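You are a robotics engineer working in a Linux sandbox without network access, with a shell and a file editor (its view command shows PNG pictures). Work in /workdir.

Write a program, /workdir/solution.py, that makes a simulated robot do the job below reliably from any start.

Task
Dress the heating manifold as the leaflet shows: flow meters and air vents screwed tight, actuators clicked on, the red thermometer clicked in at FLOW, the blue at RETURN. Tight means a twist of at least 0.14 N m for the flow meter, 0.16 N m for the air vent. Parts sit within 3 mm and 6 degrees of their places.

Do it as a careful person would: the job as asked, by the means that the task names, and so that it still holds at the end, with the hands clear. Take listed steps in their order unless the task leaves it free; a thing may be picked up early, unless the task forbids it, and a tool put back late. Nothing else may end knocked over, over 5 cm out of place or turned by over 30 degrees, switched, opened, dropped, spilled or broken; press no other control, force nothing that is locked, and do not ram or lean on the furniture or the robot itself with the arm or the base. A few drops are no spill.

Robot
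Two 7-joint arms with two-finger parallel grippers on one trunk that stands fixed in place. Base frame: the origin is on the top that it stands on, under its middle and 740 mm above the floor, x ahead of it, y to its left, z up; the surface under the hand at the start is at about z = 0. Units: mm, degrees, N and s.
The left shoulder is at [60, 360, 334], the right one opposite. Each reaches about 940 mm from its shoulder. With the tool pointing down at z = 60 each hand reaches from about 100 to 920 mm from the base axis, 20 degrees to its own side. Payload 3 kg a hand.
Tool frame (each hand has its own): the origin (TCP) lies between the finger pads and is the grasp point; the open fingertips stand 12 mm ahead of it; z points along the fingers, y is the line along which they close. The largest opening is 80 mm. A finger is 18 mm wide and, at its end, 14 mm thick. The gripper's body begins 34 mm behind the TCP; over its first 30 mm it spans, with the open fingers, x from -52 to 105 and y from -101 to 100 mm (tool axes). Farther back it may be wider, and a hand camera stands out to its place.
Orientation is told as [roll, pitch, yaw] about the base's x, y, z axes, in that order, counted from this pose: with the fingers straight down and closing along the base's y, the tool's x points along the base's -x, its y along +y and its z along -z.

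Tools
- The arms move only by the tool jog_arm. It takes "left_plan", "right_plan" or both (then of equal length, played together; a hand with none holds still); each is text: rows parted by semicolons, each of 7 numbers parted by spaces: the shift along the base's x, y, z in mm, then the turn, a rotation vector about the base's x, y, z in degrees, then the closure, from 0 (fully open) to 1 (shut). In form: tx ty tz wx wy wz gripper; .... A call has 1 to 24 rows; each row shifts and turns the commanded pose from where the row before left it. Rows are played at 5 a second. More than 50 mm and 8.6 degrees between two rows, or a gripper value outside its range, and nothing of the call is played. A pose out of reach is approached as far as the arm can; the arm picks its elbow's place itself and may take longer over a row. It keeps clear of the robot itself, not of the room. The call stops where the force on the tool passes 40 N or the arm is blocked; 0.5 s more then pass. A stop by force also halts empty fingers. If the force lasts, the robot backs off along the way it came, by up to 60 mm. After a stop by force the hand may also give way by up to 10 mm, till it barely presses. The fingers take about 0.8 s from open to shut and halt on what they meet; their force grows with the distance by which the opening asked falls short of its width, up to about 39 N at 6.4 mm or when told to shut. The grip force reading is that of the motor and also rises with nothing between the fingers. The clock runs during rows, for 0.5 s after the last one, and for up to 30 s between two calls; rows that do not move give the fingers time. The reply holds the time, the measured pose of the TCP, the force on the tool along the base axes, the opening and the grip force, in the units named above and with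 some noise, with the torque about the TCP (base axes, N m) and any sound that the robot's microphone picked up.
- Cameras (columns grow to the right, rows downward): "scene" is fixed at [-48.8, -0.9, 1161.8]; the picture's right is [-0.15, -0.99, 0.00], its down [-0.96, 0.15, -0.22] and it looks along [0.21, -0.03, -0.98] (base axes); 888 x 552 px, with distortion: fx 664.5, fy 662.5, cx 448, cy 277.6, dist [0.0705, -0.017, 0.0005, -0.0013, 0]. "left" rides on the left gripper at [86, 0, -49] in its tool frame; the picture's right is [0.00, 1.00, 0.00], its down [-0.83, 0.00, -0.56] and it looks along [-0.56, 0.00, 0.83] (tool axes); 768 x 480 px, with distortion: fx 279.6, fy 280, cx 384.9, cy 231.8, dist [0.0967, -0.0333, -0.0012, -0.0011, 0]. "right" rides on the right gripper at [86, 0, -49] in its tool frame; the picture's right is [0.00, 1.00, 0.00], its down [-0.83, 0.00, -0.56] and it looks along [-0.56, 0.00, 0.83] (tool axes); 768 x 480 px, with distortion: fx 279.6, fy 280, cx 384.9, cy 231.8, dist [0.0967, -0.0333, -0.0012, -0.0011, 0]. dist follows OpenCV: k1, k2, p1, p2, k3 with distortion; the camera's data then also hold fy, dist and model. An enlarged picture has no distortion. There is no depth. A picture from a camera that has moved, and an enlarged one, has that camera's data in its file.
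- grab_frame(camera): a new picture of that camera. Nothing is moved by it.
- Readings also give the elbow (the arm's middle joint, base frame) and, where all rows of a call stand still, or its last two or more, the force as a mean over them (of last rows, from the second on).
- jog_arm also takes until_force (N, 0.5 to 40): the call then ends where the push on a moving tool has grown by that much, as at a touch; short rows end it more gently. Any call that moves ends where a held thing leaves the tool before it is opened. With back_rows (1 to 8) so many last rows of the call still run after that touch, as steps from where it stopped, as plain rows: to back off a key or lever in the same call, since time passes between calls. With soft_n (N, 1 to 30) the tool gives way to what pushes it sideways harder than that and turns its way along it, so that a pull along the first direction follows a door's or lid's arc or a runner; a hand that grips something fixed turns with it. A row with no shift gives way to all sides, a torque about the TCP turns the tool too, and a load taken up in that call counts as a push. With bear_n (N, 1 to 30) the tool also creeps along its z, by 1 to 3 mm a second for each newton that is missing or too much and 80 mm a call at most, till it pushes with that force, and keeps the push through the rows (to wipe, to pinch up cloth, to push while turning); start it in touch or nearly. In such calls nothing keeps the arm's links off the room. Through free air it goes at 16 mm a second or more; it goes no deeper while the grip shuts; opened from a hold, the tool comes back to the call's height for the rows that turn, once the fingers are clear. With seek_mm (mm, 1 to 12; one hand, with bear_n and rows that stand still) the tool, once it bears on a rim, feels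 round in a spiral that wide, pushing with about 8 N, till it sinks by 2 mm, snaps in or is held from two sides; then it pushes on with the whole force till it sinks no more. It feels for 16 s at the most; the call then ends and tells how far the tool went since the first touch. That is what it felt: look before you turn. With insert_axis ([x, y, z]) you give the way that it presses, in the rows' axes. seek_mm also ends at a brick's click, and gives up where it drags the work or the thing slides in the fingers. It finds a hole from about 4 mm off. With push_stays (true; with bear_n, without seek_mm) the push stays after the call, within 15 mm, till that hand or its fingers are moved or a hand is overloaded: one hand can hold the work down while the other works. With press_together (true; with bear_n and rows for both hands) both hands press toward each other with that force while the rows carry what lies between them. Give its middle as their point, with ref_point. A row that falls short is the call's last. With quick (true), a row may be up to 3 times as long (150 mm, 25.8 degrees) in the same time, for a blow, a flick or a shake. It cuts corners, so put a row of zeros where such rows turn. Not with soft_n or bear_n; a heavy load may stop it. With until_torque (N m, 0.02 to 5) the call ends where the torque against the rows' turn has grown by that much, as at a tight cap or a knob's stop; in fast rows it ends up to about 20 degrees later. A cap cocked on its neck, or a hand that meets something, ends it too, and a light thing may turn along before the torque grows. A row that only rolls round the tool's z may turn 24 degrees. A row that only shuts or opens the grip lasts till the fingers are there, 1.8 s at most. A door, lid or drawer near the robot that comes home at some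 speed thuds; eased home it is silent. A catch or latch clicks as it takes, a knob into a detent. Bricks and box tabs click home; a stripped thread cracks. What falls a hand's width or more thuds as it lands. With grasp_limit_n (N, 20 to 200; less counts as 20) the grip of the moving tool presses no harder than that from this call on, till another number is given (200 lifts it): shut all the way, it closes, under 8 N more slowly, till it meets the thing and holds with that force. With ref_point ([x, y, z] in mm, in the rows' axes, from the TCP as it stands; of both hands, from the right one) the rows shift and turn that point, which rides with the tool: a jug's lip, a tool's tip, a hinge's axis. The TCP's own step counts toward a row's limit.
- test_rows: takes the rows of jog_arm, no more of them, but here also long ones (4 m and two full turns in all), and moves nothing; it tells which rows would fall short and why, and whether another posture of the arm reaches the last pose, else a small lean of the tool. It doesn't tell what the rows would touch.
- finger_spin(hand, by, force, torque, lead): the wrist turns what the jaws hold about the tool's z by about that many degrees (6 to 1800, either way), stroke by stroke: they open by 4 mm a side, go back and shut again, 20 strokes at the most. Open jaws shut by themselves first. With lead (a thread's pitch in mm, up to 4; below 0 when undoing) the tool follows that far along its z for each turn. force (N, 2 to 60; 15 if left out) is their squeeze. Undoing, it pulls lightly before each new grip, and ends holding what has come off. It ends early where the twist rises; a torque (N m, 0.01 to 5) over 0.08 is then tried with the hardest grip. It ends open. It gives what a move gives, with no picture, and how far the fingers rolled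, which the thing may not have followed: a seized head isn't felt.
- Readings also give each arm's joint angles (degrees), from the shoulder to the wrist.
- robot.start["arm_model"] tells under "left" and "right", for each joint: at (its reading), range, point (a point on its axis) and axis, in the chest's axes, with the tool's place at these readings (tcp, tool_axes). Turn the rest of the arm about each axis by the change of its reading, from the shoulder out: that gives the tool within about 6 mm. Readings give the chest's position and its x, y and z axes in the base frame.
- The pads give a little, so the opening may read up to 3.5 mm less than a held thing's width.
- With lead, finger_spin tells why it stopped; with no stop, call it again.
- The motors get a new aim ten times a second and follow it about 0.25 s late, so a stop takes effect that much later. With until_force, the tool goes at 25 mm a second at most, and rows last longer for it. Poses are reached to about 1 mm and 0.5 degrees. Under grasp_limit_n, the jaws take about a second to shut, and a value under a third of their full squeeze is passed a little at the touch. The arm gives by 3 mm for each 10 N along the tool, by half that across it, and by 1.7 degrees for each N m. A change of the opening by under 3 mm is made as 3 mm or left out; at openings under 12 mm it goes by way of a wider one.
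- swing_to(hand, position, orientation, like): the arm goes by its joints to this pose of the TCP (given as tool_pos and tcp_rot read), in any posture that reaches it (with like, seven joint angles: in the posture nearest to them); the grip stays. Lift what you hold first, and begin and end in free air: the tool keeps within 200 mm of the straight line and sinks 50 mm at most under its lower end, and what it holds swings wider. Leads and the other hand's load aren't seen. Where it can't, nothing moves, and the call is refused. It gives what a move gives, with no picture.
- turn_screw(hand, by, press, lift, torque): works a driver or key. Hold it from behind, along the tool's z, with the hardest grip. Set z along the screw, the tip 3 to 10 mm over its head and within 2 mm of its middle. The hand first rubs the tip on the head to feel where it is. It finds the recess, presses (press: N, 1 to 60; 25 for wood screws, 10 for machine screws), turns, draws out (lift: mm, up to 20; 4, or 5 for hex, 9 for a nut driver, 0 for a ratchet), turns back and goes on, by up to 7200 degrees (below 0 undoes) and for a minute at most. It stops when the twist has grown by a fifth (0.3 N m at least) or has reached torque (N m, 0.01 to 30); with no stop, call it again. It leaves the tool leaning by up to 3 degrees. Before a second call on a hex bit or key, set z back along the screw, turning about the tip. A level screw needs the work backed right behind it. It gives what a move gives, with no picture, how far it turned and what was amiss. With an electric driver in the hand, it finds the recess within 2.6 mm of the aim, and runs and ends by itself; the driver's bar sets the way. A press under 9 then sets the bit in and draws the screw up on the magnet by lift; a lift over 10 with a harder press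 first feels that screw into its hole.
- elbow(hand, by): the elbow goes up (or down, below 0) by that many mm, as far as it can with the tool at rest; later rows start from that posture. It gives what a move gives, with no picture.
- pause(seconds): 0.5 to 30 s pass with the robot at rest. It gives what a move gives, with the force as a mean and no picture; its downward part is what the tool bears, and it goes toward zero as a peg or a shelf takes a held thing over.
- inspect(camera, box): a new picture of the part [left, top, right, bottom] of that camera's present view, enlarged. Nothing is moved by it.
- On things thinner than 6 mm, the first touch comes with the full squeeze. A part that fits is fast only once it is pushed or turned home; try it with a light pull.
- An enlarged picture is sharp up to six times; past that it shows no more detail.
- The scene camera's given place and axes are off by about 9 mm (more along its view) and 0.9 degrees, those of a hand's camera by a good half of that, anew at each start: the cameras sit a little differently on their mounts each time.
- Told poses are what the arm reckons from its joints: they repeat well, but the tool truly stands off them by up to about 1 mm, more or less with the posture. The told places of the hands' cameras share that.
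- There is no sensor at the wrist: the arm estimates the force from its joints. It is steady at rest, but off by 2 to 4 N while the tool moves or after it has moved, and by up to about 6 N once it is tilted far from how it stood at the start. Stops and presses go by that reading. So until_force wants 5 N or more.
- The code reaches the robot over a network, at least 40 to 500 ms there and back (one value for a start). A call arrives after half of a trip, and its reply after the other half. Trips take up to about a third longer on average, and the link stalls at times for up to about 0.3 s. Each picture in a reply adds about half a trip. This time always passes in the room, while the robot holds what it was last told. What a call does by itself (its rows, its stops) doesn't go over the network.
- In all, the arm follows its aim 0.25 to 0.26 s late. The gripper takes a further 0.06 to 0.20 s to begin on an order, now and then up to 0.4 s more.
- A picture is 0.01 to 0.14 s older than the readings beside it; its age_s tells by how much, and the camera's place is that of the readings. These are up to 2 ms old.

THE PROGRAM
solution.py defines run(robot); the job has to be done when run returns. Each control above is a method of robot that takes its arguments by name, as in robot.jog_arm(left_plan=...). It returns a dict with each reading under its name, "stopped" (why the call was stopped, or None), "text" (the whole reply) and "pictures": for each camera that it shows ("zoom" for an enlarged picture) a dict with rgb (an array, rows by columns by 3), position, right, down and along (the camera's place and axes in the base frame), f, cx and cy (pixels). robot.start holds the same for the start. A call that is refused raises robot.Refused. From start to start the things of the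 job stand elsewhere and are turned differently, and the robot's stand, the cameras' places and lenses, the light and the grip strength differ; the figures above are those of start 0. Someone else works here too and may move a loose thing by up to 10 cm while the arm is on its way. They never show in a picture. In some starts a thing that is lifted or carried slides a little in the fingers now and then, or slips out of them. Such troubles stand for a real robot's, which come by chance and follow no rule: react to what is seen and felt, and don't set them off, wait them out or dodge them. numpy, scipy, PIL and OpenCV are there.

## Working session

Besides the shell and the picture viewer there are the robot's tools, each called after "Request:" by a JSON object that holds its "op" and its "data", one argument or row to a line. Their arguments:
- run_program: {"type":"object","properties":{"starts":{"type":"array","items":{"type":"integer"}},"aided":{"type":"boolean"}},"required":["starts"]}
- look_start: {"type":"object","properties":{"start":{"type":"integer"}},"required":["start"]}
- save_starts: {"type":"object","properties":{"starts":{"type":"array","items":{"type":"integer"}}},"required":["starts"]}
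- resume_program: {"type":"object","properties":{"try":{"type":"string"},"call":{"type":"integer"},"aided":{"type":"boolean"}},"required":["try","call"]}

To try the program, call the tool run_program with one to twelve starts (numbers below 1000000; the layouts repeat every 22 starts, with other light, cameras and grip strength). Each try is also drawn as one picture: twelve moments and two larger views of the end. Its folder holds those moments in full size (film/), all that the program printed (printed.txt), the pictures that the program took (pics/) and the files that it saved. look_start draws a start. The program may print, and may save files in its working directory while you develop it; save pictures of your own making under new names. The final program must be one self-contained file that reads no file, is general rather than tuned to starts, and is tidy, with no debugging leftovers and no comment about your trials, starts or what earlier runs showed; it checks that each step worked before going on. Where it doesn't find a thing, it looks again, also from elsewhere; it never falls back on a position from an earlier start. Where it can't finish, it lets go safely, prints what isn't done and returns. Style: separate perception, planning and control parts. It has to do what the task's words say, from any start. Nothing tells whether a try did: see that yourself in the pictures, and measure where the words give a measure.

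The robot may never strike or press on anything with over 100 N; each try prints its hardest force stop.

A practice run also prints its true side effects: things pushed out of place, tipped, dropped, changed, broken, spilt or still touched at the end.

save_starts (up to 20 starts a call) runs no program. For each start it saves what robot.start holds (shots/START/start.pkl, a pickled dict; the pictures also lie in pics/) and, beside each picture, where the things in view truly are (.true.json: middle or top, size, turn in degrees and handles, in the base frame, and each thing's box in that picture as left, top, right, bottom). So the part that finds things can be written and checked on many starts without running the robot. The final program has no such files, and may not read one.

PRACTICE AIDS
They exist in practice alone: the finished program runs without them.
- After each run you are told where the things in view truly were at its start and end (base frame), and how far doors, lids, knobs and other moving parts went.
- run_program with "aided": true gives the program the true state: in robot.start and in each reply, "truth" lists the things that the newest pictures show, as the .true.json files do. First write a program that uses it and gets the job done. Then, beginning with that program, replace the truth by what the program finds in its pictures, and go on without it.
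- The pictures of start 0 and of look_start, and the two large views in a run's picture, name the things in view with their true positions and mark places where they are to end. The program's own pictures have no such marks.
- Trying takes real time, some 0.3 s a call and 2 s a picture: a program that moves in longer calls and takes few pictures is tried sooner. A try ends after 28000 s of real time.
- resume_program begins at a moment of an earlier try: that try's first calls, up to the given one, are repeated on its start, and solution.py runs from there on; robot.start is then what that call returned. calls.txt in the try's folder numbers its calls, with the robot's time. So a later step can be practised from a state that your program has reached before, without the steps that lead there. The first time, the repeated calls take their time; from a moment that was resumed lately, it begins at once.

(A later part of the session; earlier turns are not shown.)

```bash
cd /workdir && cat src/50_plan.py
```

```text
@dataclass(frozen=True)
class Grip:
    """Fingers across a part: its width between them, the height on its axis where they meet it, how far they lean
    from the axis (the camera goes toward the top) and how far ahead of the TCP the axis passes.
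    On a lying part they may come down skewed about the vertical, to swing it into line as they shut, or rolled
    about its axis. On the table the part is let go with its axis at the tilt of release."""

    width: float
    height: float
    tilt: float = 0.0
    ahead: float = 0.0
    release: float = 0.0
    skew: float = 0.0
    roll: float = 0.0
    risk: float = 0.0

    @cached_property
    def held(self):
        """The part's pose in the tool's frame."""
        R = turn(self.tilt * EY) @ TOOL_DOWN
        return Pose(self.height * UP - self.ahead * R[:, 2], R).inverse()

    @property
    def straddle(self):
        """The opening at which the fingers first touch the part."""
        skew = np.radians(abs(self.skew))
        return self.width / np.cos(skew) + 18 * np.tan(skew)

    @property
    def cost(self):
        """Besides its own risk, a grip is less sure if it is skewed, slanted or shallow."""
        slant = abs(np.sin(np.radians(2 * self.tilt))) / 4
        return self.risk + (abs(self.skew) + abs(self.roll)) / 50 + slant + ramp(self.ahead, 6, 12)

    def taking(self, kind, pose, pitch=10):
        """The poses of the tool in which it may take a part."""
        if abs(pose.axis[2]) > 0.95:
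            spins = () if self.skew or self.roll else range(0, 360, pitch)
        else:
            side = unit(np.cross(pose.axis, UP))
            pose = Pose(pose.p, np.column_stack([np.cross(side, pose.axis), side, pose.axis]))
            spins = (self.roll, self.roll + 180)
        tools = [pose * Pose(np.zeros(3), turn(spin * UP)) * self.held.inverse() for spin in spins]
        return [tool.turned(turn(self.skew * UP), tool.p) for tool in tools]

    def leaving(self, kind, taken, spot, heading):
        """The part's pose as it is let go at a spot, and the poses of the tool that have it there."""
        goal = kind.resting(spot, heading, self.release)
        return goal, replace(self, skew=0.0, roll=0.0).taking(kind, goal, 20)


@dataclass(frozen=True)
class Pinch:
    """Fingers that close along a part that lies at a tilt, from its length down to a width, with the TCP ahead of
    the part's middle, above it and to its side. A leaning thermometer rises onto its rim between them."""

    width: float
    length: float
    release: float
    along: float
    above: float
    aside: float
    skew: float
    roll: float
    risk: float

    @property
    def straddle(self):
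        return self.length + (abs(self.skew) + abs(self.roll)) / 3

    @property
    def cost(self):
        return self.risk + abs(self.aside) / 20 + abs(self.skew) / 50 + abs(self.roll) / 30

    def taking(self, kind, pose):
        if abs(angle_between(pose.axis, UP) - self.release) > 15:
            return []
        heading = heading_of(pose.axis)
        tcp = kind.middle(pose) + turn(heading * UP) @ [self.along, self.aside, self.above]
        return [Pose(tcp, turn((heading + side + self.skew) * UP) @ turn(lean * EY) @ turn(self.roll * EX) @ TOOL_DOWN)
                for side, lean in grid([90, -90], [*span(30, 6), 38, 46, 55])]

    def leaving(self, kind, taken, spot, heading):
        goal = kind.resting(spot, heading, self.release)
        return goal, [tool for tool in self.taking(kind, goal) if np.allclose(
            turn(-heading * UP) @ tool.R, turn(-heading_of(taken[0].axis) * UP) @ taken[1].R, atol=0.01)]


class Hook:
    """The tip of the lower one of two wide open fingers, set into a standing ring or collar to draw it over the table."""

    straddle, cost = 78, 0.0

    @cached_property
    def sets(self):
        """Poses of the tool, from the middle of the part's top, in which the tip goes well into the bore."""
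        tips, tools = np.vstack([solid.surface(1) for solid in fingers(80)[::4]]), []
        for pitch, roll in grid((-30, -20, 0, 20, 35, 48), (-32, -20, -8, 8, 20, 32)):
            R = turn(pitch * EY) @ turn(roll * EX) @ TOOL_DOWN
            points = np.float32(tips @ R.T)
            for rim in points[:, 2].min() + np.arange(8, 4, -0.5):
                middle, radius = cv2.minEnclosingCircle(points[points[:, 2] < rim, :2])
                if radius < 11.2:
                    tools.append(Pose(-np.r_[middle, rim], R))
                    break
        return tools

    def taking(self, kind, pose):
        if kind not in (RING, COLLAR) or pose.axis[2] < 0.95:
            return []
        return [Pose(pose.at(kind.height), turn(yaw * UP)) * tool for yaw in range(0, 360, 8) for tool in self.sets]


def ground_room(lean, above, roll=0.0, width=0.0):
    """How far to draw a leaning hand back from a point so that it stays clear of the ground below that point."""
    lean, roll = np.radians(np.abs([lean, roll]))
    lowest = max(12 + 9 * np.tan(lean) + (width / 2 + 18) * np.tan(roll), 52 * np.tan(lean) - 45)
    return max(0.0, lowest - (above - 1.6) / np.cos(lean) / np.cos(roll))


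def upright_grips(width, height, ground=0.0):
    """Grips on a standing part. The flattest ones reach in closest to the arms' bases, and are never held low."""
    places = [(tilt, height, 0.0) for tilt in (0, 15, -15, 25, -25, 35, 45)]
    places += [(55, max(height, 16.3), 0.0), (55, max(height, 14.3), 0.8)]
    return [Grip(width, at, tilt, ground_room(tilt, at - ground), risk=risk) for tilt, at, risk in places]


def either_way(*values):
    return (0, *values, *-np.array(values))


def lying_grips(kind, width, height, tilts, release, lying=None, skews=(), rolls=(), risk=0.0):
    """Grips on a part that rests at a tilt, its usual one unless another is given."""
    rests = [kind.tilts[0] if lying is None else lying, release]
    above = [kind.resting(np.zeros(3), 0, rest).at(height)[2] for rest in rests]
    return [Grip(width, height, tilt, max(ground_room(rests[0] - abs(tilt), above[0], roll, width),
                                          ground_room(rests[1] - abs(tilt), above[1])), release, skew, roll, risk)
            for skew, roll, tilt in grid(either_way(*skews), either_way(*rolls), tilts)]


def cross_grips(kind, places, skews, rolls):
    """Grips with which a lying part is moved as it lies, at some places given by width, height and risk."""
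    tilts = (90, -90, 70, -70, 110, -110, 130, -50, 145, -35)
    grips = [grip for width, height, risk in places
             for grip in lying_grips(kind, width, height, tilts, kind.tilts[0], None, skews, rolls, risk)]
    return [grip for grip in grips if grip.ahead < 13 and grip.straddle < 77]


def pinches(width, length, release, heights, along=0.0, asides=(), skews=(12,), rolls=(), risk=0.8):
    return [Pinch(width, length, release, along, *place, risk)
            for place in grid(heights, either_way(*asides), either_way(*skews), either_way(*rolls))]


# Grips with which a part can be fitted, put on its foot elsewhere, and laid down elsewhere; the best come first.
FITTING = {METER: [Grip(16, 44)], VENT: [Grip(32, 37)], COLLAR: [Grip(34, 20)], RING: [Grip(33, 14)],
           ACTUATOR: [Grip(41, 38)], **{kind: upright_grips(40, 28, 18.4) + [Grip(40, 25, 60, 3)] for kind in DIALS}}
STANDING = {METER: upright_grips(16, 44) + lying_grips(METER, 16, 42, (72, 77, 67), 0),
            VENT: upright_grips(32, 35) + lying_grips(VENT, 32, 34, (63, 55, 70), 0, rolls=(15,)),
            ACTUATOR: upright_grips(41, 36) + lying_grips(ACTUATOR, 41, 35, (63, 55, 70), 0, rolls=(15,)),
            COLLAR: upright_grips(34, 12) + lying_grips(COLLAR, 34, 8, (75, 65), 32, rolls=(15,)),
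            RING: upright_grips(33, 9.5) + lying_grips(RING, 33, 5.5, (75, 65), 32, rolls=(15,)),
            RED_DIAL: [], BLUE_DIAL: []}
SHIFTING = {METER: cross_grips(METER, [(16, 36, 0), (16, 46, 0), (24, 11, 0), (24, 4, 0.6)], (20, 40, 55), (12,))
            + pinches(54, 58, 96.7, (4, 9), asides=(5,), skews=(12, 24), rolls=(12,)),
            VENT: cross_grips(VENT, [(32, 28, 0), (32, 38, 0.4), (32, 19, 0.4), (27, 6, 0.8)], (20, 40), (12, 24))
            + pinches(54, 56, 90, (2, 9), asides=(6,), skews=(12, 24), rolls=(12,)),
            ACTUATOR: cross_grips(ACTUATOR, [(41, 26, 0), (41, 16, 0.3), (41, 36, 0.3), (41, 7, 0.7), (41, 43, 0.7)],
                                  (20, 35), (12, 24))
            + pinches(34, 56, 90, (-6,), asides=(6, 12), skews=(12, 24), rolls=(12,))
            + pinches(34, 56, 90, (0, 5), asides=(6, 12), skews=(12, 24), rolls=(12,), risk=1.5)
            + lying_grips(ACTUATOR, 41, 16, (143, 150), 95, lying=180)
            + lying_grips(ACTUATOR, 41, 16, (180, 160, 200), 180, lying=180, risk=1.5),
            COLLAR: cross_grips(COLLAR, [(34, 8, 0)], (), (15,)) + pinches(16, 20, 90, (5, 18)),
            RING: cross_grips(RING, [(33, 5.5, 0)], (), (15,)) + pinches(11, 16, 90, (5, 18)),
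            **{kind: lying_grips(kind, 40, 25, (48, -48, 30, -30, 70, -70), 48.4)
               + pinches(14, 70, 48.4, (24.5, 27), along=22) + pinches(14, 22, 90, (18,), along=9)
               + lying_grips(kind, 40, 25, (155,), 100, lying=180) for kind in DIALS}}


@dataclass(eq=False)
class Seat:
    """Where a part ends, and the shape and pose of what it goes over or into there."""

    name: str
    kind: Kind
    pose: Pose
    guide: Lathe
    base: Pose
    part: Part = None

    @property
    def mouth(self):
        """How far above its place the part meets the guide."""
        return self.base.at(self.guide.height)[2] - self.pose.p[2]

    @property
    def drop(self):
        """How far above its place the part is let go: a flow meter is longer than the fingers."""
        return 5.0 if self.kind is COLLAR else 0.0


def leaflet_steps(manifold):
    """All seats, in the leaflet's order."""
    bars = {"FLOW": manifold.FLOW, "RETURN": manifold.RETURN}

    def row(kind, guide, bar):
        bases = [manifold.on_bar(bars[bar], y) for y in manifold.CIRCUITS]
        return [Seat(f"{kind.name} {i}", kind, base, guide, base) for i, base in enumerate(bases, 1)]

    def end(kind, guide, bar, y, height):
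        return Seat(f"{kind.name} at {bar}", kind, manifold.on_bar(bars[bar], y, height), guide,
                    manifold.on_bar(bars[bar], y))

    return [*row(METER, manifold.METER_STUD, "FLOW"),
            *(end(VENT, manifold.VENT_STUD, bar, manifold.VENT_END, 0.0) for bar in bars),
            *row(COLLAR, METER, "FLOW"),
            *(end(kind, manifold.WELL, bar, manifold.WELL_END, 1.6) for kind, bar in zip((RED_DIAL, BLUE_DIAL), bars)),
            *row(RING, manifold.VALVE, "RETURN"), *row(ACTUATOR, RING, "RETURN")]


@dataclass
class Stop:
    """A pose of the tool that is reached straight down from a posture above it, with the jaws at an opening."""

    tool: Pose
    rise: float
    joints: np.ndarray
    opening: float
    cost: float

    @property
    def hover(self):
        return self.tool.shifted(self.rise * UP)


@dataclass
class Move:
    """One part is taken up and brought to a goal, where it is let go: its seat, or a better place on the table."""

    side: str
    part: Part
    grip: Grip | Pinch | Hook
    pick: Stop
    goal: Pose
    put: Stop
    seat: Seat = None

    @property
    def held(self):
        return self.put.tool.inverse() * self.goal

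    @property
    def strain(self):
        """How hard the part is to take."""
        return self.pick.cost + self.grip.cost

    @property
    def cost(self):
        return self.strain + self.put.cost


class Reach:
    """The stops that one arm has among some solids, with the other arm parked."""

    RISE = 65.0

    def __init__(self, world, side, solids):
        self.side, self.chain, self.barred = side, world.chains[side], world.barred[side]
        self.for_arm, self.for_hand = world.obstacles(side, solids, parked=True)
        self.headroom = cache(world.headroom)

    def _clearance(self, points, rise):
        """The gap that points keep beside things on their way down; negative if they touch something at its end."""
        if points[:, 2].min() < 1 or self.for_hand.gap(points, far=1) < 1:
            return -1.0
        return self.for_hand.gap(np.vstack([points + up * UP for up in (6, rise / 2, rise)]), far=14)

    def room(self, tool, width, rise=RISE):
        """The gap that the hand keeps on its way down, and the widest play of its jaws; None if it touches."""
        if tool.axis[2] > -0.25 or any(tool.is_near(barred, 15, angle) for barred, angle in self.barred):
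            return None
        body = self._clearance(tool(HAND_POINTS), rise)
        for play in (14, 8, 5, 2):
            if width + play <= 80 and body > play / 3:
                room = min(body, self._clearance(tool(finger_points(round(width + play))), rise))
                if room > play / 3:
                    return room, play
        return None

    def _stop(self, tool, opening, rise, cost):
        low = self.chain.solve(tool)
        high = None if low is None else self.chain.solve(tool.shifted(rise * UP), low)
        if high is None or np.abs(high - low).max() > 35:
            return None
        gap = min(arm_gap(self.chain, q, self.for_arm) for q in (low, high))
        awkward = max(self.chain.awkwardness(q) for q in (low, high))
        if gap < 10 or awkward > 3:
            return None
        return Stop(tool, rise, high, opening, cost + awkward + ramp(gap, 35, 10) / 2 + abs(low[6] + 45) / 600)

    def stop(self, tools, width, rise=RISE):
        """The easiest stop at one of some poses of the tool, round something of a width; None if there is none."""
        best, stride = None, len(tools) // 18 + 1
        for batch in (tools[i::stride] for i in range(stride)):
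            if best and best.cost < 0.4:
                break
            free = [(ramp(room[0], 14, 2) + 4 / room[1] - 0.3, width + room[1], tool)
                    for tool in batch if (room := self.room(tool, width, rise))]
            for cost, opening, tool in sorted(free, key=lambda entry: entry[0]):
                if best and best.cost < cost + 0.15:
                    break
                stop = self._stop(tool, opening, rise, cost)
                if stop and (best is None or stop.cost < best.cost):
                    best = stop
        return best

    def narrowness(self, tool, way):
        """Grows as the body of the hand passes close to something on a straight way from a pose."""
        hand = np.vstack([tool(HAND_POINTS) + share * way for share in np.linspace(0, 1, 12)])
        return 3 * ramp(self.for_hand.gap(hand, far=8), 8, 1)

    def take(self, grip, kind, pose):
        """The easiest stop at which a grip takes a part from a pose."""
        if np.linalg.norm((pose.p - self.chain.shoulder)[:2]) > 920:
            return None
        return self.stop(grip.taking(kind, pose), grip.straddle, np.clip(self.headroom(kind, pose), 20, self.RISE))

    def free_spots(self, near):
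        """Places on the table with room round them, those near a point and in easy reach first."""
        spots = grid(np.arange(180, 620, 50), np.arange(-550, 551, 50), [0])
        room = np.min([solid.distance(spots + 12 * UP) for solid in self.for_hand.solids]
                      + [np.linalg.norm((spots - tool.p)[:, :2], axis=1) for tool, _ in self.barred], 0)
        reach = np.linalg.norm((spots - self.chain.shoulder)[:, :2], axis=1)
        cost = np.linalg.norm(spots - near, axis=1) / 400 + np.abs(reach - 440) / 150 + 2 * ramp(room, 130, 55)
        order = np.argsort(cost)
        return [tuple(spot) for spot in spots[order][room[order] > 55]]


class Planner:
    """Chooses the next move toward filling a seat: fit a part, else stand one up, else shift one into the open.
    If the seat's turn has not come yet, the seats before it count as filled by then."""

    def __init__(self, world, seat, before=()):
        self.world, self.seat = world, seat
        coming = [solid for earlier in before for solid in Part(earlier.kind, earlier.pose).solids]
        gone = [part for kind in {earlier.kind for earlier in before} - {seat.kind} for part in world.loose(kind)]
        self.now = cache(lambda side, part: Reach(world, side, world.things([part])))
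        self.then = cache(lambda side, part: Reach(world, side, world.things([part, *gone]) + coming))
        self.has_spot = cache(lambda side, part, grip: any(self._puts(side, part, grip, (part.pose, None))))
        self.seating, self.handy = cache(self.seating), cache(self.handy)

    def seating(self, side, part, grip):
        """The stop at which an arm has a part over the seat; to screw it on, the hand needs room to roll both ways."""
        seat, reach = self.seat, self.then(side, part)
        tools = grip.taking(seat.kind, seat.pose.shifted(seat.drop * UP), 4)
        if seat.kind in SCREWED:
            free = np.array([bool(reach.room(tool, grip.width)) for tool in tools])
            tools = list(itertools.compress(tools, np.all([np.roll(free, by) for by in range(-5, 6)], 0)))
        return reach.stop(tools, grip.width, seat.mouth - seat.drop + 48)

    def least_seating_cost(self, part):
        least = np.inf
        for grip, side in itertools.product(FITTING[part.kind], HANDS):
            if least > 0.8 and (put := self.seating(side, part, grip)):
                least = min(least, put.cost)
        return least

    def fits(self, part, pose):
        """Ways to fit a part from a pose; more slanted grips are tried only while none is easy."""
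        moves = []
        for grip in FITTING[part.kind]:
            for side in HANDS:
                pick = self.then(side, part).take(grip, part.kind, pose)
                if pick and (put := self.seating(side, part, grip)):
                    moves.append(Move(side, part, grip, pick, self.seat.pose.shifted(self.seat.drop * UP), put, self.seat))
            if any(move.cost < 1.2 for move in moves):
                break
        return moves

    def picks(self, grips, part, pose, reach):
        """The easiest ways to take a part up with one of some grips, a few for each arm."""
        ways = []
        for side in HANDS:
            found = []
            for grip in sorted(grips, key=lambda grip: grip.cost):
                if sum(strain < grip.cost + 0.2 for strain, *_ in found) >= 3:
                    break
                if pick := reach(side, part).take(grip, part.kind, pose):
                    found.append((pick.cost + grip.cost, side, grip, pick))
            ways += sorted(found, key=lambda entry: entry[0])[:3]
        return sorted(ways, key=lambda entry: entry[0])

    def handy(self, part, spot, heading, tilt):
        """Whether a part that rests at a spot is easy to fit from there, or to turn further toward its foot."""
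        pose = part.kind.resting(spot, heading, tilt)
        limit = self.least_seating_cost(part) + 1.2
        if any(move.pick.cost < 1 and move.put.cost < limit for move in self.fits(part, pose)):
            return True
        onward = [grip for grip in (SHIFTING if tilt == 180 else STANDING)[part.kind] if grip.release < tilt]
        return any(pick.cost < 1 and self.has_spot(side, part, grip)
                   for _, side, grip, pick in self.picks(onward, part, pose, self.then))

    def _puts(self, side, part, grip, taken):
        """The poses at handy spots in which an arm can let a part go, each with its stop.
        Taken holds the poses of the part and of the tool as it is picked up."""
        reach, tilt = self.now(side, part), part.kind.settled(grip.release)
        headings = range(0, 360, 45) if grip.release % 180 else (0,)
        for spot, heading in itertools.product(reach.free_spots(taken[0].p)[:20 if tilt % 180 else 50], headings):
            goal, tools = grip.leaving(part.kind, taken, spot, heading)
            put = reach.stop(tools, grip.straddle)
            if put and put.cost < 1.6 and self.handy(part, spot, heading if tilt else 0, tilt):
                yield goal, put

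    def _relocations(self, grips, part, pose):
        """Ways to bring a part to a handy spot with the easiest of some grips that will do."""
        moves = []
        for _, side, grip, pick in self.picks(grips, part, pose, self.now):
            for goal, put in itertools.islice(self._puts(side, part, grip, (pose, pick.tool)), 5):
                moves.append(Move(side, part, grip, pick, goal, put))
                if put.cost < 0.7:
                    break
            if moves:
                break
        return moves

    def stands(self, part, pose):
        return self._relocations(STANDING[part.kind], part, pose)

    def shifts(self, part, pose):
        return self._relocations(SHIFTING[part.kind], part, pose)

    def _better_places(self, part):
        """Short, free shifts over the table after which a part is easy to take, the best first."""
        things, body, found = Obstacles(self.world.things([part])), load_points(part.kind, part.pose.shifted(UP)), []
        for length, heading in grid((35, 60, 90), range(0, 360, 30)):
            shift = length * direction(heading)
            if things.gap(np.vstack([body + share * shift for share in (0.25, 0.5, 0.75, 1)]), far=1) > 0:
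                found.append((self.strain(part, part.pose.shifted(shift), 0.6) + length / 200, shift))
        return [shift for strain, shift in sorted(found, key=lambda entry: entry[0]) if strain < 2.1]

    def drag(self, part):
        """The easiest way to draw a part to a better place; None if there is none."""
        hook, picks, moves = Hook(), [], []
        for side, tool in itertools.product(HANDS, hook.taking(part.kind, part.pose)):
            if pick := self.now(side, part).stop([tool], hook.straddle):
                picks.append((pick.cost + self.now(side, part).narrowness(tool, pick.rise * UP), side, pick))
        for shift in self._better_places(part) if picks else ():
            for cost, side, pick in sorted(picks, key=lambda entry: entry[0])[:16]:
                reach = self.now(side, part)
                halfway, put = (reach.stop([pick.tool.shifted(share * shift)], hook.straddle) for share in (0.5, 1))
                if halfway and put:
                    moves.append((cost + put.cost + reach.narrowness(pick.tool, shift),
                                  Move(side, part, hook, pick, part.pose.shifted(shift), put)))
            if len(moves) > 30:
                break
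        return min(moves, key=lambda entry: entry[0])[1] if moves else None

    def next_move(self, parts, fitting=True):
        """The easiest move of one of the parts in a grip. One that has to be followed by others counts as harder."""
        found, unavoidable = [], self.least_seating_cost(parts[0])
        if np.isinf(unavoidable):
            return None
        for more, ways in ((-unavoidable, self.fits), (1.6, self.stands), (3.6, self.shifts))[not fitting:]:
            if any(extra + move.cost < more + 0.8 for extra, move in found):
                break
            found += [(more, move) for part in parts for move in ways(part, part.pose)]
        return min(found, key=lambda entry: entry[0] + entry[1].cost)[1] if found else None

    def strain(self, part, pose, enough):
        """How hard a part will be to take from a pose when the seat's turn has come; less than enough is not sought."""
        least, kind = np.inf, part.kind
        for grip, side in itertools.product(FITTING[kind] + STANDING[kind] + SHIFTING[kind], HANDS):
            if least > max(enough, grip.cost):
                pick = self.then(side, part).take(grip, kind, pose)
                least = min(least, pick.cost + grip.cost) if pick else least
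        return least


class Agenda:
    """Decides which part is moved next."""

    def __init__(self, world):
        self.world, self.seats, self.lasting = world, leaflet_steps(world.manifold), []

    @property
    def todo(self):
        return [seat for seat in self.seats if not seat.part]

    def _planner_for(self, kind):
        """A planner for the time at which the last part of a kind is fitted."""
        todo = self.todo
        last = max(i for i, seat in enumerate(todo) if seat.kind is kind)
        return Planner(self.world, todo[last], todo[:last])

    def _unblocking(self, part):
        """A move for the nearest loose neighbour of a part."""
        neighbours = [other for other in self.world.parts if not other.seated and other is not part]
        for other in sorted(neighbours, key=lambda other: np.linalg.norm(other.middle - part.middle)):
            if np.linalg.norm(other.middle - part.middle) > 140:
                break
            if move := self._planner_for(other.kind).next_move([other], fitting=False):
                return move
        return None

    def _freeing(self, part):
        """A move toward freeing a part that no grip gets at: if it is not its neighbours' fault, it is dragged."""
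        alone = copy.copy(self.world)
        alone.parts = [other for other in self.world.parts if other.seated or other is part]
        if Planner(alone, self.todo[0]).strain(part, part.pose, 2.5) <= 2.5 and (move := self._unblocking(part)):
            return move
        return self._planner_for(part.kind).drag(part) or self._unblocking(part)

    def _rescue(self):
        """A move for a part near the manifold that the parts still to be fitted would shut in."""
        for part in self.world.parts:
            near = min(solid.distance(part.middle[None])[0] for solid in self.world.manifold.bars) < 130
            if near and not part.seated and part.pose not in self.lasting:
                planner = self._planner_for(part.kind)
                if planner.strain(part, part.pose, 1.6) <= 1.6:
                    self.lasting.append(part.pose)
                elif move := planner.next_move([part], fitting=False) or self._freeing(part):
                    return move
        return None

    def next_move(self):
        """The next move toward filling the first empty seat; None if there is none."""
        seat = self.todo[0]
        planner, parts = Planner(self.world, seat), self.world.loose(seat.kind)
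        if perched := [part for part in parts if part.perched]:
            return planner.next_move(perched)
        if move := self._rescue() or (parts and planner.next_move(parts)):
            return move
        return next((move for part in parts if (move := self._freeing(part))), None)
```

```bash
cd /workdir && cat src/75_handling.py src/80_job.py
```

```text
class Handling:
    """One move of one part, each step of it checked by sight or by feel."""

    PITCH = 1.5
    # Screwed parts: the grip on their widest brass, its squeeze, and the twist in N m from which they are tight.
    TIGHTENING = {METER: (Grip(24, 25), 40, 0.14), VENT: (Grip(32, 37), 31, 0.16)}

    def __init__(self, crew, move):
        self.crew, self.world, self.move = crew, crew.world, move
        self.arm, self.part, self.kind = crew.arms[move.side], move.part, move.part.kind
        self.stop, self.pick = move.pick, move.pick.tool

    def run(self):
        move, part = self.move, self.part
        if isinstance(move.grip, Hook):
            return self._drag()
        self._grasp()
        if part.perched and self._holds_fast():
            if move.seat and not part.jammed:
                return self._finish(move.seat, self._as_seen(move.seat.pose))
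            self._unscrew()
        self._rise()
        self._approach(move.put)
        return self._fit(move.seat) if move.seat else self._put_down(move.goal)

    def recover(self):
        """After trouble: frees the hand, puts back what it holds and looks for what has moved or fallen."""
        arm, seat, place = self.arm, self.move.seat, self.arm.pose.p
        if arm.opening == 0 and not arm.load:
            arm.open(self.stop.opening)
        if np.linalg.norm((place - self.stop.tool.p)[:2]) < 90 and place[2] < self.stop.hover.p[2] - 3:
            self._rise()
        if arm.load:
            self._approach(self.move.pick)
            self._lower(self.pick, 10)
            self._let_go(self.part.pose)
            place = self.pick.p
        elif seat and self.part not in self.world.parts and np.linalg.norm((place - seat.pose.p)[:2]) < 50:
            self._approach(self.move.put)
            self._see_on_seat(seat, self._as_seen(seat.pose), fastened=False)
        if not self.part.seated:
            self.crew.search_near(arm, place)

    def _close_up(self, shape, pose, screens=()):
        radius = np.hypot(shape.radius, shape.height / 2) + 12
        around = [solid for part in self.world.parts if np.linalg.norm((part.pose.p - pose.p)[:2]) > 8
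                  for solid in part.solids]
        return self.arm.close_up(pose.at(shape.height / 2), radius, [*self.crew.screens(self.arm), *around, *screens])

    def _as_seen(self, pose):
        """A pose on the manifold as this arm and its camera have it."""
        return self.arm.manifold.pose * self.world.manifold.pose.inverse() * pose

    def _approach(self, stop):
        self.stop = stop
        self.crew.travel(self.arm, stop.joints)
        self.arm.settle(stop.hover)

    def _rise(self):
        """Goes straight up. A load that does not follow a moderate pull is let go."""
        arm = self.arm
        above = Pose([*arm.aim.p[:2], self.stop.hover.p[2]], arm.aim.R)
        if not arm.load:
            arm.line(above)
        elif arm.line(above, until_force=22)["stopped"]:
            arm.open(self.stop.opening)
            arm.line(above)
            raise Trouble(f"the {self.kind.name} does not come up")

    def _lower(self, target, force):
        """Goes down to a pose, unless something is in the way; returns how far short of it the tool stays."""
        reply = self.arm.line(target, until_force=force)
        if "out of reach" in reply["text"] and not reply["stopped"] and not self.arm.pose.is_near(target, 2.5, 2):
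            raise OutOfReach(f"the {self.arm.side} arm does not get down to its place")
        return self.arm.pose.p[2] - target.p[2]

    def _see_part(self):
        """Measures where the part rests under the hand; tells whether it is there."""
        part, world, view = self.part, self.world, self._close_up(self.kind, self.part.pose)
        if part.perched:
            pose, score = locate_fitted(view, self.kind, part.pose)
        else:
            pose, score = locate_resting([view], self.kind, part.pose, world.manifold)
            if score < SURE:
                for rival, _, lie in find_parts([view], world.manifold, [self.kind], part.middle, (24, 24),
                                                world.things([part]))[:1]:
                    if rival > score + 0.1:
                        pose, score = locate_resting([view], self.kind, lie, world.manifold)
        if score > LIKELY:
            part.pose = pose
        return score > LIKELY

    def _reach_for_part(self):
        """Brings the open hand over the part, and aims it anew by what it sees there."""
        arm, part, stop = self.arm, self.part, self.move.pick
        arm.link.heard = ""
        self.crew.take_turn(arm)
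        arm.open(stop.opening)
        self._approach(stop)
        planned = Part(self.kind, part.pose)
        if not self._see_part():
            self.crew.doubt(part)
            raise Trouble(f"the {self.kind.name} is not where it was expected")
        if angle_between(planned.pose.axis, part.pose.axis) > 20 or np.linalg.norm(part.middle - planned.middle) > 10:
            raise Trouble(f"the {self.kind.name} lies otherwise than expected")
        swing = np.eye(3) if abs(part.pose.axis[2]) > 0.95 else turn_onto(planned.pose.axis, part.pose.axis)
        self.pick = stop.tool.turned(swing, planned.middle).shifted(part.middle - planned.middle)
        arm.settle(self.pick.shifted((stop.rise - 8) * UP))

    def _drag(self):
        """Sinks a fingertip into the part as far as it goes, eases off and draws the part along."""
        arm, part = self.arm, self.part
        shift = self.move.goal.p - part.pose.p
        self._reach_for_part()
        if self._lower(self.pick.shifted(-2 * UP), 8) > 5:
            raise OutOfReach(f"the finger does not get into the {self.kind.name}")
        arm.line(arm.pose.shifted(1.5 * UP))
        start = arm.pose.p
        arm.line(arm.aim.shifted(shift), until_force=20)
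        drawn = (arm.pose.p - start) * [1, 1, 0]
        part.pose = part.pose.shifted(drawn)
        self._rise()
        if not self._see_part():
            self.world.parts.remove(part)
            raise Trouble(f"the {self.kind.name} did not follow the finger")
        if np.linalg.norm(drawn) < np.linalg.norm(shift) / 2:
            raise OutOfReach(f"the {arm.side} arm cannot draw the {self.kind.name} along")

    def _grasp(self):
        arm, part, grip = self.arm, self.part, self.move.grip
        self._reach_for_part()
        if self._lower(self.pick, 14) > 2.5:
            raise Trouble(f"the fingers met something on their way to the {self.kind.name}")
        arm.grip()
        self.world.parts.remove(part)
        if not grip.width - 5 < arm.width < grip.straddle + 3:
            raise Trouble(f"the fingers did not close on the {self.kind.name}")
        arm.load = Load(part, self.move.held, arm.width)

    def _holds_fast(self):
        """Tries with a light pull whether the load has caught on its thread or in its catch."""
        return self.kind not in (COLLAR, RING) and self._lower(self.arm.aim.shifted(10 * UP), 10) < -4

    def _unscrew(self):
        arm, load = self.arm, self.arm.load
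        if self.kind in SCREWED:
            arm.open(self.stop.opening)
            arm.make_room_to_roll(90)
            for _ in range(3):
                if arm.spin(-1800, force=40, lead=-self.PITCH):
                    break
            arm.grip()
            arm.load, self.part.jammed = load, False

    def _see_load(self):
        """Measures how the part sits in the fingers."""
        arm, tool = self.arm, self.arm.pose
        expected = tool * arm.load.held
        pose, score = locate_held(self._close_up(self.kind, expected), self.kind, expected, tool)
        if score < LIKELY:
            raise Trouble(f"the {self.kind.name} does not sit in the fingers as it should")
        arm.load.held = tool.inverse() * pose

    def _tool_for(self, goal, share=1.0):
        """The pose of the tool that has the load at a goal and takes out a share of its lean; None if it has no room."""
        tool = self.stop.tool
        pose = tool * self.arm.load.held
        righting = turn(share * turn_vector(turn_onto(pose.axis, goal.axis)))
        tool = tool.turned(righting, pose.p).shifted(goal.p - pose.p)
        hand = tool(hand_points(round(self.arm.width + 4)))
        return tool if min(hand[:, 2].min(), Obstacles(self.world.things()).gap(hand)) > -2 else None

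    def _let_go(self, pose):
        self.part.pose = pose
        self.world.parts.append(self.part)
        self.arm.open(self.stop.opening)
        self._rise()

    def _put_down(self, goal):
        tool, release = self.stop.tool, self.move.grip.release
        if not release:
            self._see_load()
            tool = self._tool_for(goal) or self._tool_for(goal, 0.5) or self._tool_for(goal, 0) or tool
        self.arm.settle(tool.shifted(25 * UP))
        if self._lower(tool.shifted(-0.5 * UP), 12) > 15:
            raise Trouble(f"something is in the way of putting the {self.kind.name} down")
        spot = self.world.manifold.ground(self.kind.middle(goal))
        self.part.perched = False
        self._let_go(self.kind.resting(spot, heading_of(goal.axis), self.kind.settled(release)))
        if not self._see_part():
            self.world.parts.remove(self.part)
            self.crew.search_near(self.arm, self.part.middle)

    def _see_seat(self, seat):
        """The seat's pose as the camera sees it past the load."""
        arm, base = self.arm, self._as_seen(seat.base)
        view = self._close_up(seat.guide, base, [solid.moved(arm.pose * arm.load.held) for solid in self.kind.solids])
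        return self._as_seen(seat.pose).shifted(locate_guide(view, seat.guide, base))

    def _height_over(self, pose):
        return (self.arm.pose * self.arm.load.held).p[2] - pose.p[2]

    def _insert(self, seat, pose):
        """Brings the part over or into its guide; tells whether it passed the rim."""
        arm, tool = self.arm, self._tool_for(pose.shifted(seat.drop * UP))
        if tool is None:
            raise Trouble(f"the {self.kind.name} has slid too far in the fingers")
        above = tool.shifted((seat.mouth - seat.drop + 6) * UP)
        if self._lower(above, 16) > 5:
            return False
        arm.settle(above)
        if seat.drop:
            return self._lower(tool, 16) < 3
        arm.push(8, 14)
        if self._height_over(pose) > seat.mouth - 2.5:
            arm.push(10, seek_mm=4)
        return self._height_over(pose) < seat.mouth - 2.5

    def _click(self):
        """Presses the part home; tells whether it snapped in."""
        for force in (16, 24, 30, 30):
            if "snap" not in self.arm.link.heard:
                self.arm.push(force, soft_n=4)
        return "snap" in self.arm.link.heard

    def _embrace(self, grip, foot):
        """Puts the open fingers squarely round a part that stands on its thread."""
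        arm = self.arm
        arm.open(grip.width + 10)
        tool = Pose(foot + grip.height * UP, turn_onto(arm.aim.axis, -UP) @ arm.aim.R)
        arm.settle(tool.shifted(max(0.0, arm.aim.p[2] - tool.p[2]) * UP))
        self._lower(tool, 10)

    def _run_down(self, pose, height):
        """Spins the part down its thread from a height, until the twist rises."""
        arm = self.arm
        self._embrace(self.move.grip, pose.at(height))
        arm.make_room_to_roll(90)
        if height > 1:
            arm.spin(360 * (height - 0.7) / self.PITCH, force=15, lead=self.PITCH)
        for _ in range(4):
            if arm.spin(480, force=15, lead=self.PITCH, torque=0.25):
                break

    def _tighten(self, pose):
        """Goes on by short strokes, with the fingers across the bar, until the twist that they leave standing
        is that of a tight part; tells whether it came to that. The twist is read against that of the open hand."""
        arm, (grip, squeeze, tight), twists = self.arm, self.TIGHTENING[self.kind], []
        across = angle_about(-UP, arm.aim.R[:, 1], pose.R[:, 0]) % 180
        half = arm.make_room_to_roll(25, np.array([across - 180, across]))
        self._embrace(grip, pose.p)
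        while len(twists) < 16:
            arm.roll(-2 * half if twists else -half)
            arm.grip(squeeze)
            arm.wrench(2 * half)
            held = arm.twist
            arm.open(grip.width + 10)
            twists.append(held - arm.twist)
            if len(twists) >= 3 and np.mean(twists[-3:]) >= tight and min(twists[-2:]) > tight / 2:
                return True
        return False

    def _see_on_seat(self, seat, pose, fastened):
        """Notes whether the part is on its seat, and whether it is home there."""
        part = self.part
        seen, score = locate_fitted(self._close_up(self.kind, pose), self.kind, pose)
        self.world.parts = [known for known in self.world.parts if known is not part]
        if score > LIKELY:
            home = seen.p[2] - pose.p[2] < (1.2 if self.kind in SCREWED else 2)
            part.seated = home and (fastened or self.kind in (COLLAR, RING))
            part.pose, part.perched = seat.pose if part.seated else seen, not part.seated
            self.world.parts.append(part)

    def _fit(self, seat):
        for _ in range(3):
            self._see_load()
            pose = self._see_seat(seat)
            self.arm.link.heard = ""
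            if self._insert(seat, pose) and (self.kind not in CLICKED or self._click()) or self._holds_fast():
                return self._finish(seat, pose)
            self._rise()
        raise Trouble(f"the {seat.name} does not go on")

    def _finish(self, seat, pose):
        """Screws or presses home a part that has caught, lets go of it and looks whether it is in its place."""
        part = self.part
        if self.kind in SCREWED:
            for height in (np.clip(self._height_over(pose), 0, seat.mouth - 4), 0):
                self._run_down(pose, height)
                if self._tighten(pose):
                    break
            else:
                print(f"The fingers slip on the {seat.name} before it is felt to be tight.")
        elif self.kind in CLICKED:
            self._click()
        self._let_go(seat.pose)
        self._see_on_seat(seat, pose, fastened=True)
        if not part.seated:
            part.jammed = self.kind in SCREWED
            raise Trouble(f"the {seat.name} is not seen home on its place")
# ======================================================================================
# The job
# ======================================================================================


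class Job:
    """Fills the seats one after the other."""

    MOVES_PER_SEAT = 30

    def __init__(self, robot):
        self.crew = Crew(robot)
        self.world, self.agenda, self.failed = self.crew.world, None, []

    def _carry_out(self, move):
        """Makes a move; a pose of the tool at which things go wrong again is avoided from then on."""
        handling = Handling(self.crew, move)
        try:
            handling.run()
        except Trouble as trouble:
            print(f"Trying again: {trouble}.")
            tool = handling.stop.tool
            repeats = sum(np.linalg.norm(tool.p - place) < 15 for place in self.failed)
            if isinstance(trouble, OutOfReach) or repeats > 1:
                self.world.barred[move.side].append((tool, 12 * max(repeats, 1)))
            self.failed.append(tool.p)
            self._recover(handling)
            if handling.kind in self.world.missing():
                self.crew.search_everywhere()
        if move.part.seated:
            move.seat.part = move.part

    @staticmethod
    def _recover(handling):
        for _ in range(2):
            try:
                return handling.recover()
            except Trouble as trouble:
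                print(f"Trying again: {trouble}.")
        return handling.recover()

    def _fill(self, seat):
        searches = 0
        for _ in range(self.MOVES_PER_SEAT):
            if move := self.agenda.next_move():
                self._carry_out(move)
                if seat.part:
                    return
            elif searches < 3:
                searches += 1
                self.world.barred, self.failed = {side: [] for side in HANDS}, []
                self.crew.search_everywhere()
            else:
                raise Trouble(f"there is no {seat.kind.name} that the arms can get at")
        raise Trouble(f"the {seat.name} could not be fitted")

    def work(self):
        self.crew.survey()
        self.agenda = Agenda(self.world)
        while self.agenda.todo:
            self._fill(self.agenda.todo[0])

    def let_go(self):
        for arm in self.crew.arms.values():
            if arm.load:
                arm.set_down()

    def withdraw(self):
        for arm in self.crew.arms.values():
            self.crew.park(arm)

    def report(self):
        left = [seat.name for seat in self.agenda.todo] if self.agenda else ["everything"]
        print(f"Not done: {', '.join(left)}." if left else "The manifold is dressed.")


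def run(robot):
    job = Job(robot)
    for step in (job.work, job.let_go, job.withdraw):
        try:
            step()
        except Trouble as trouble:
            print(f"Giving up: {trouble}.")
    job.report()
```

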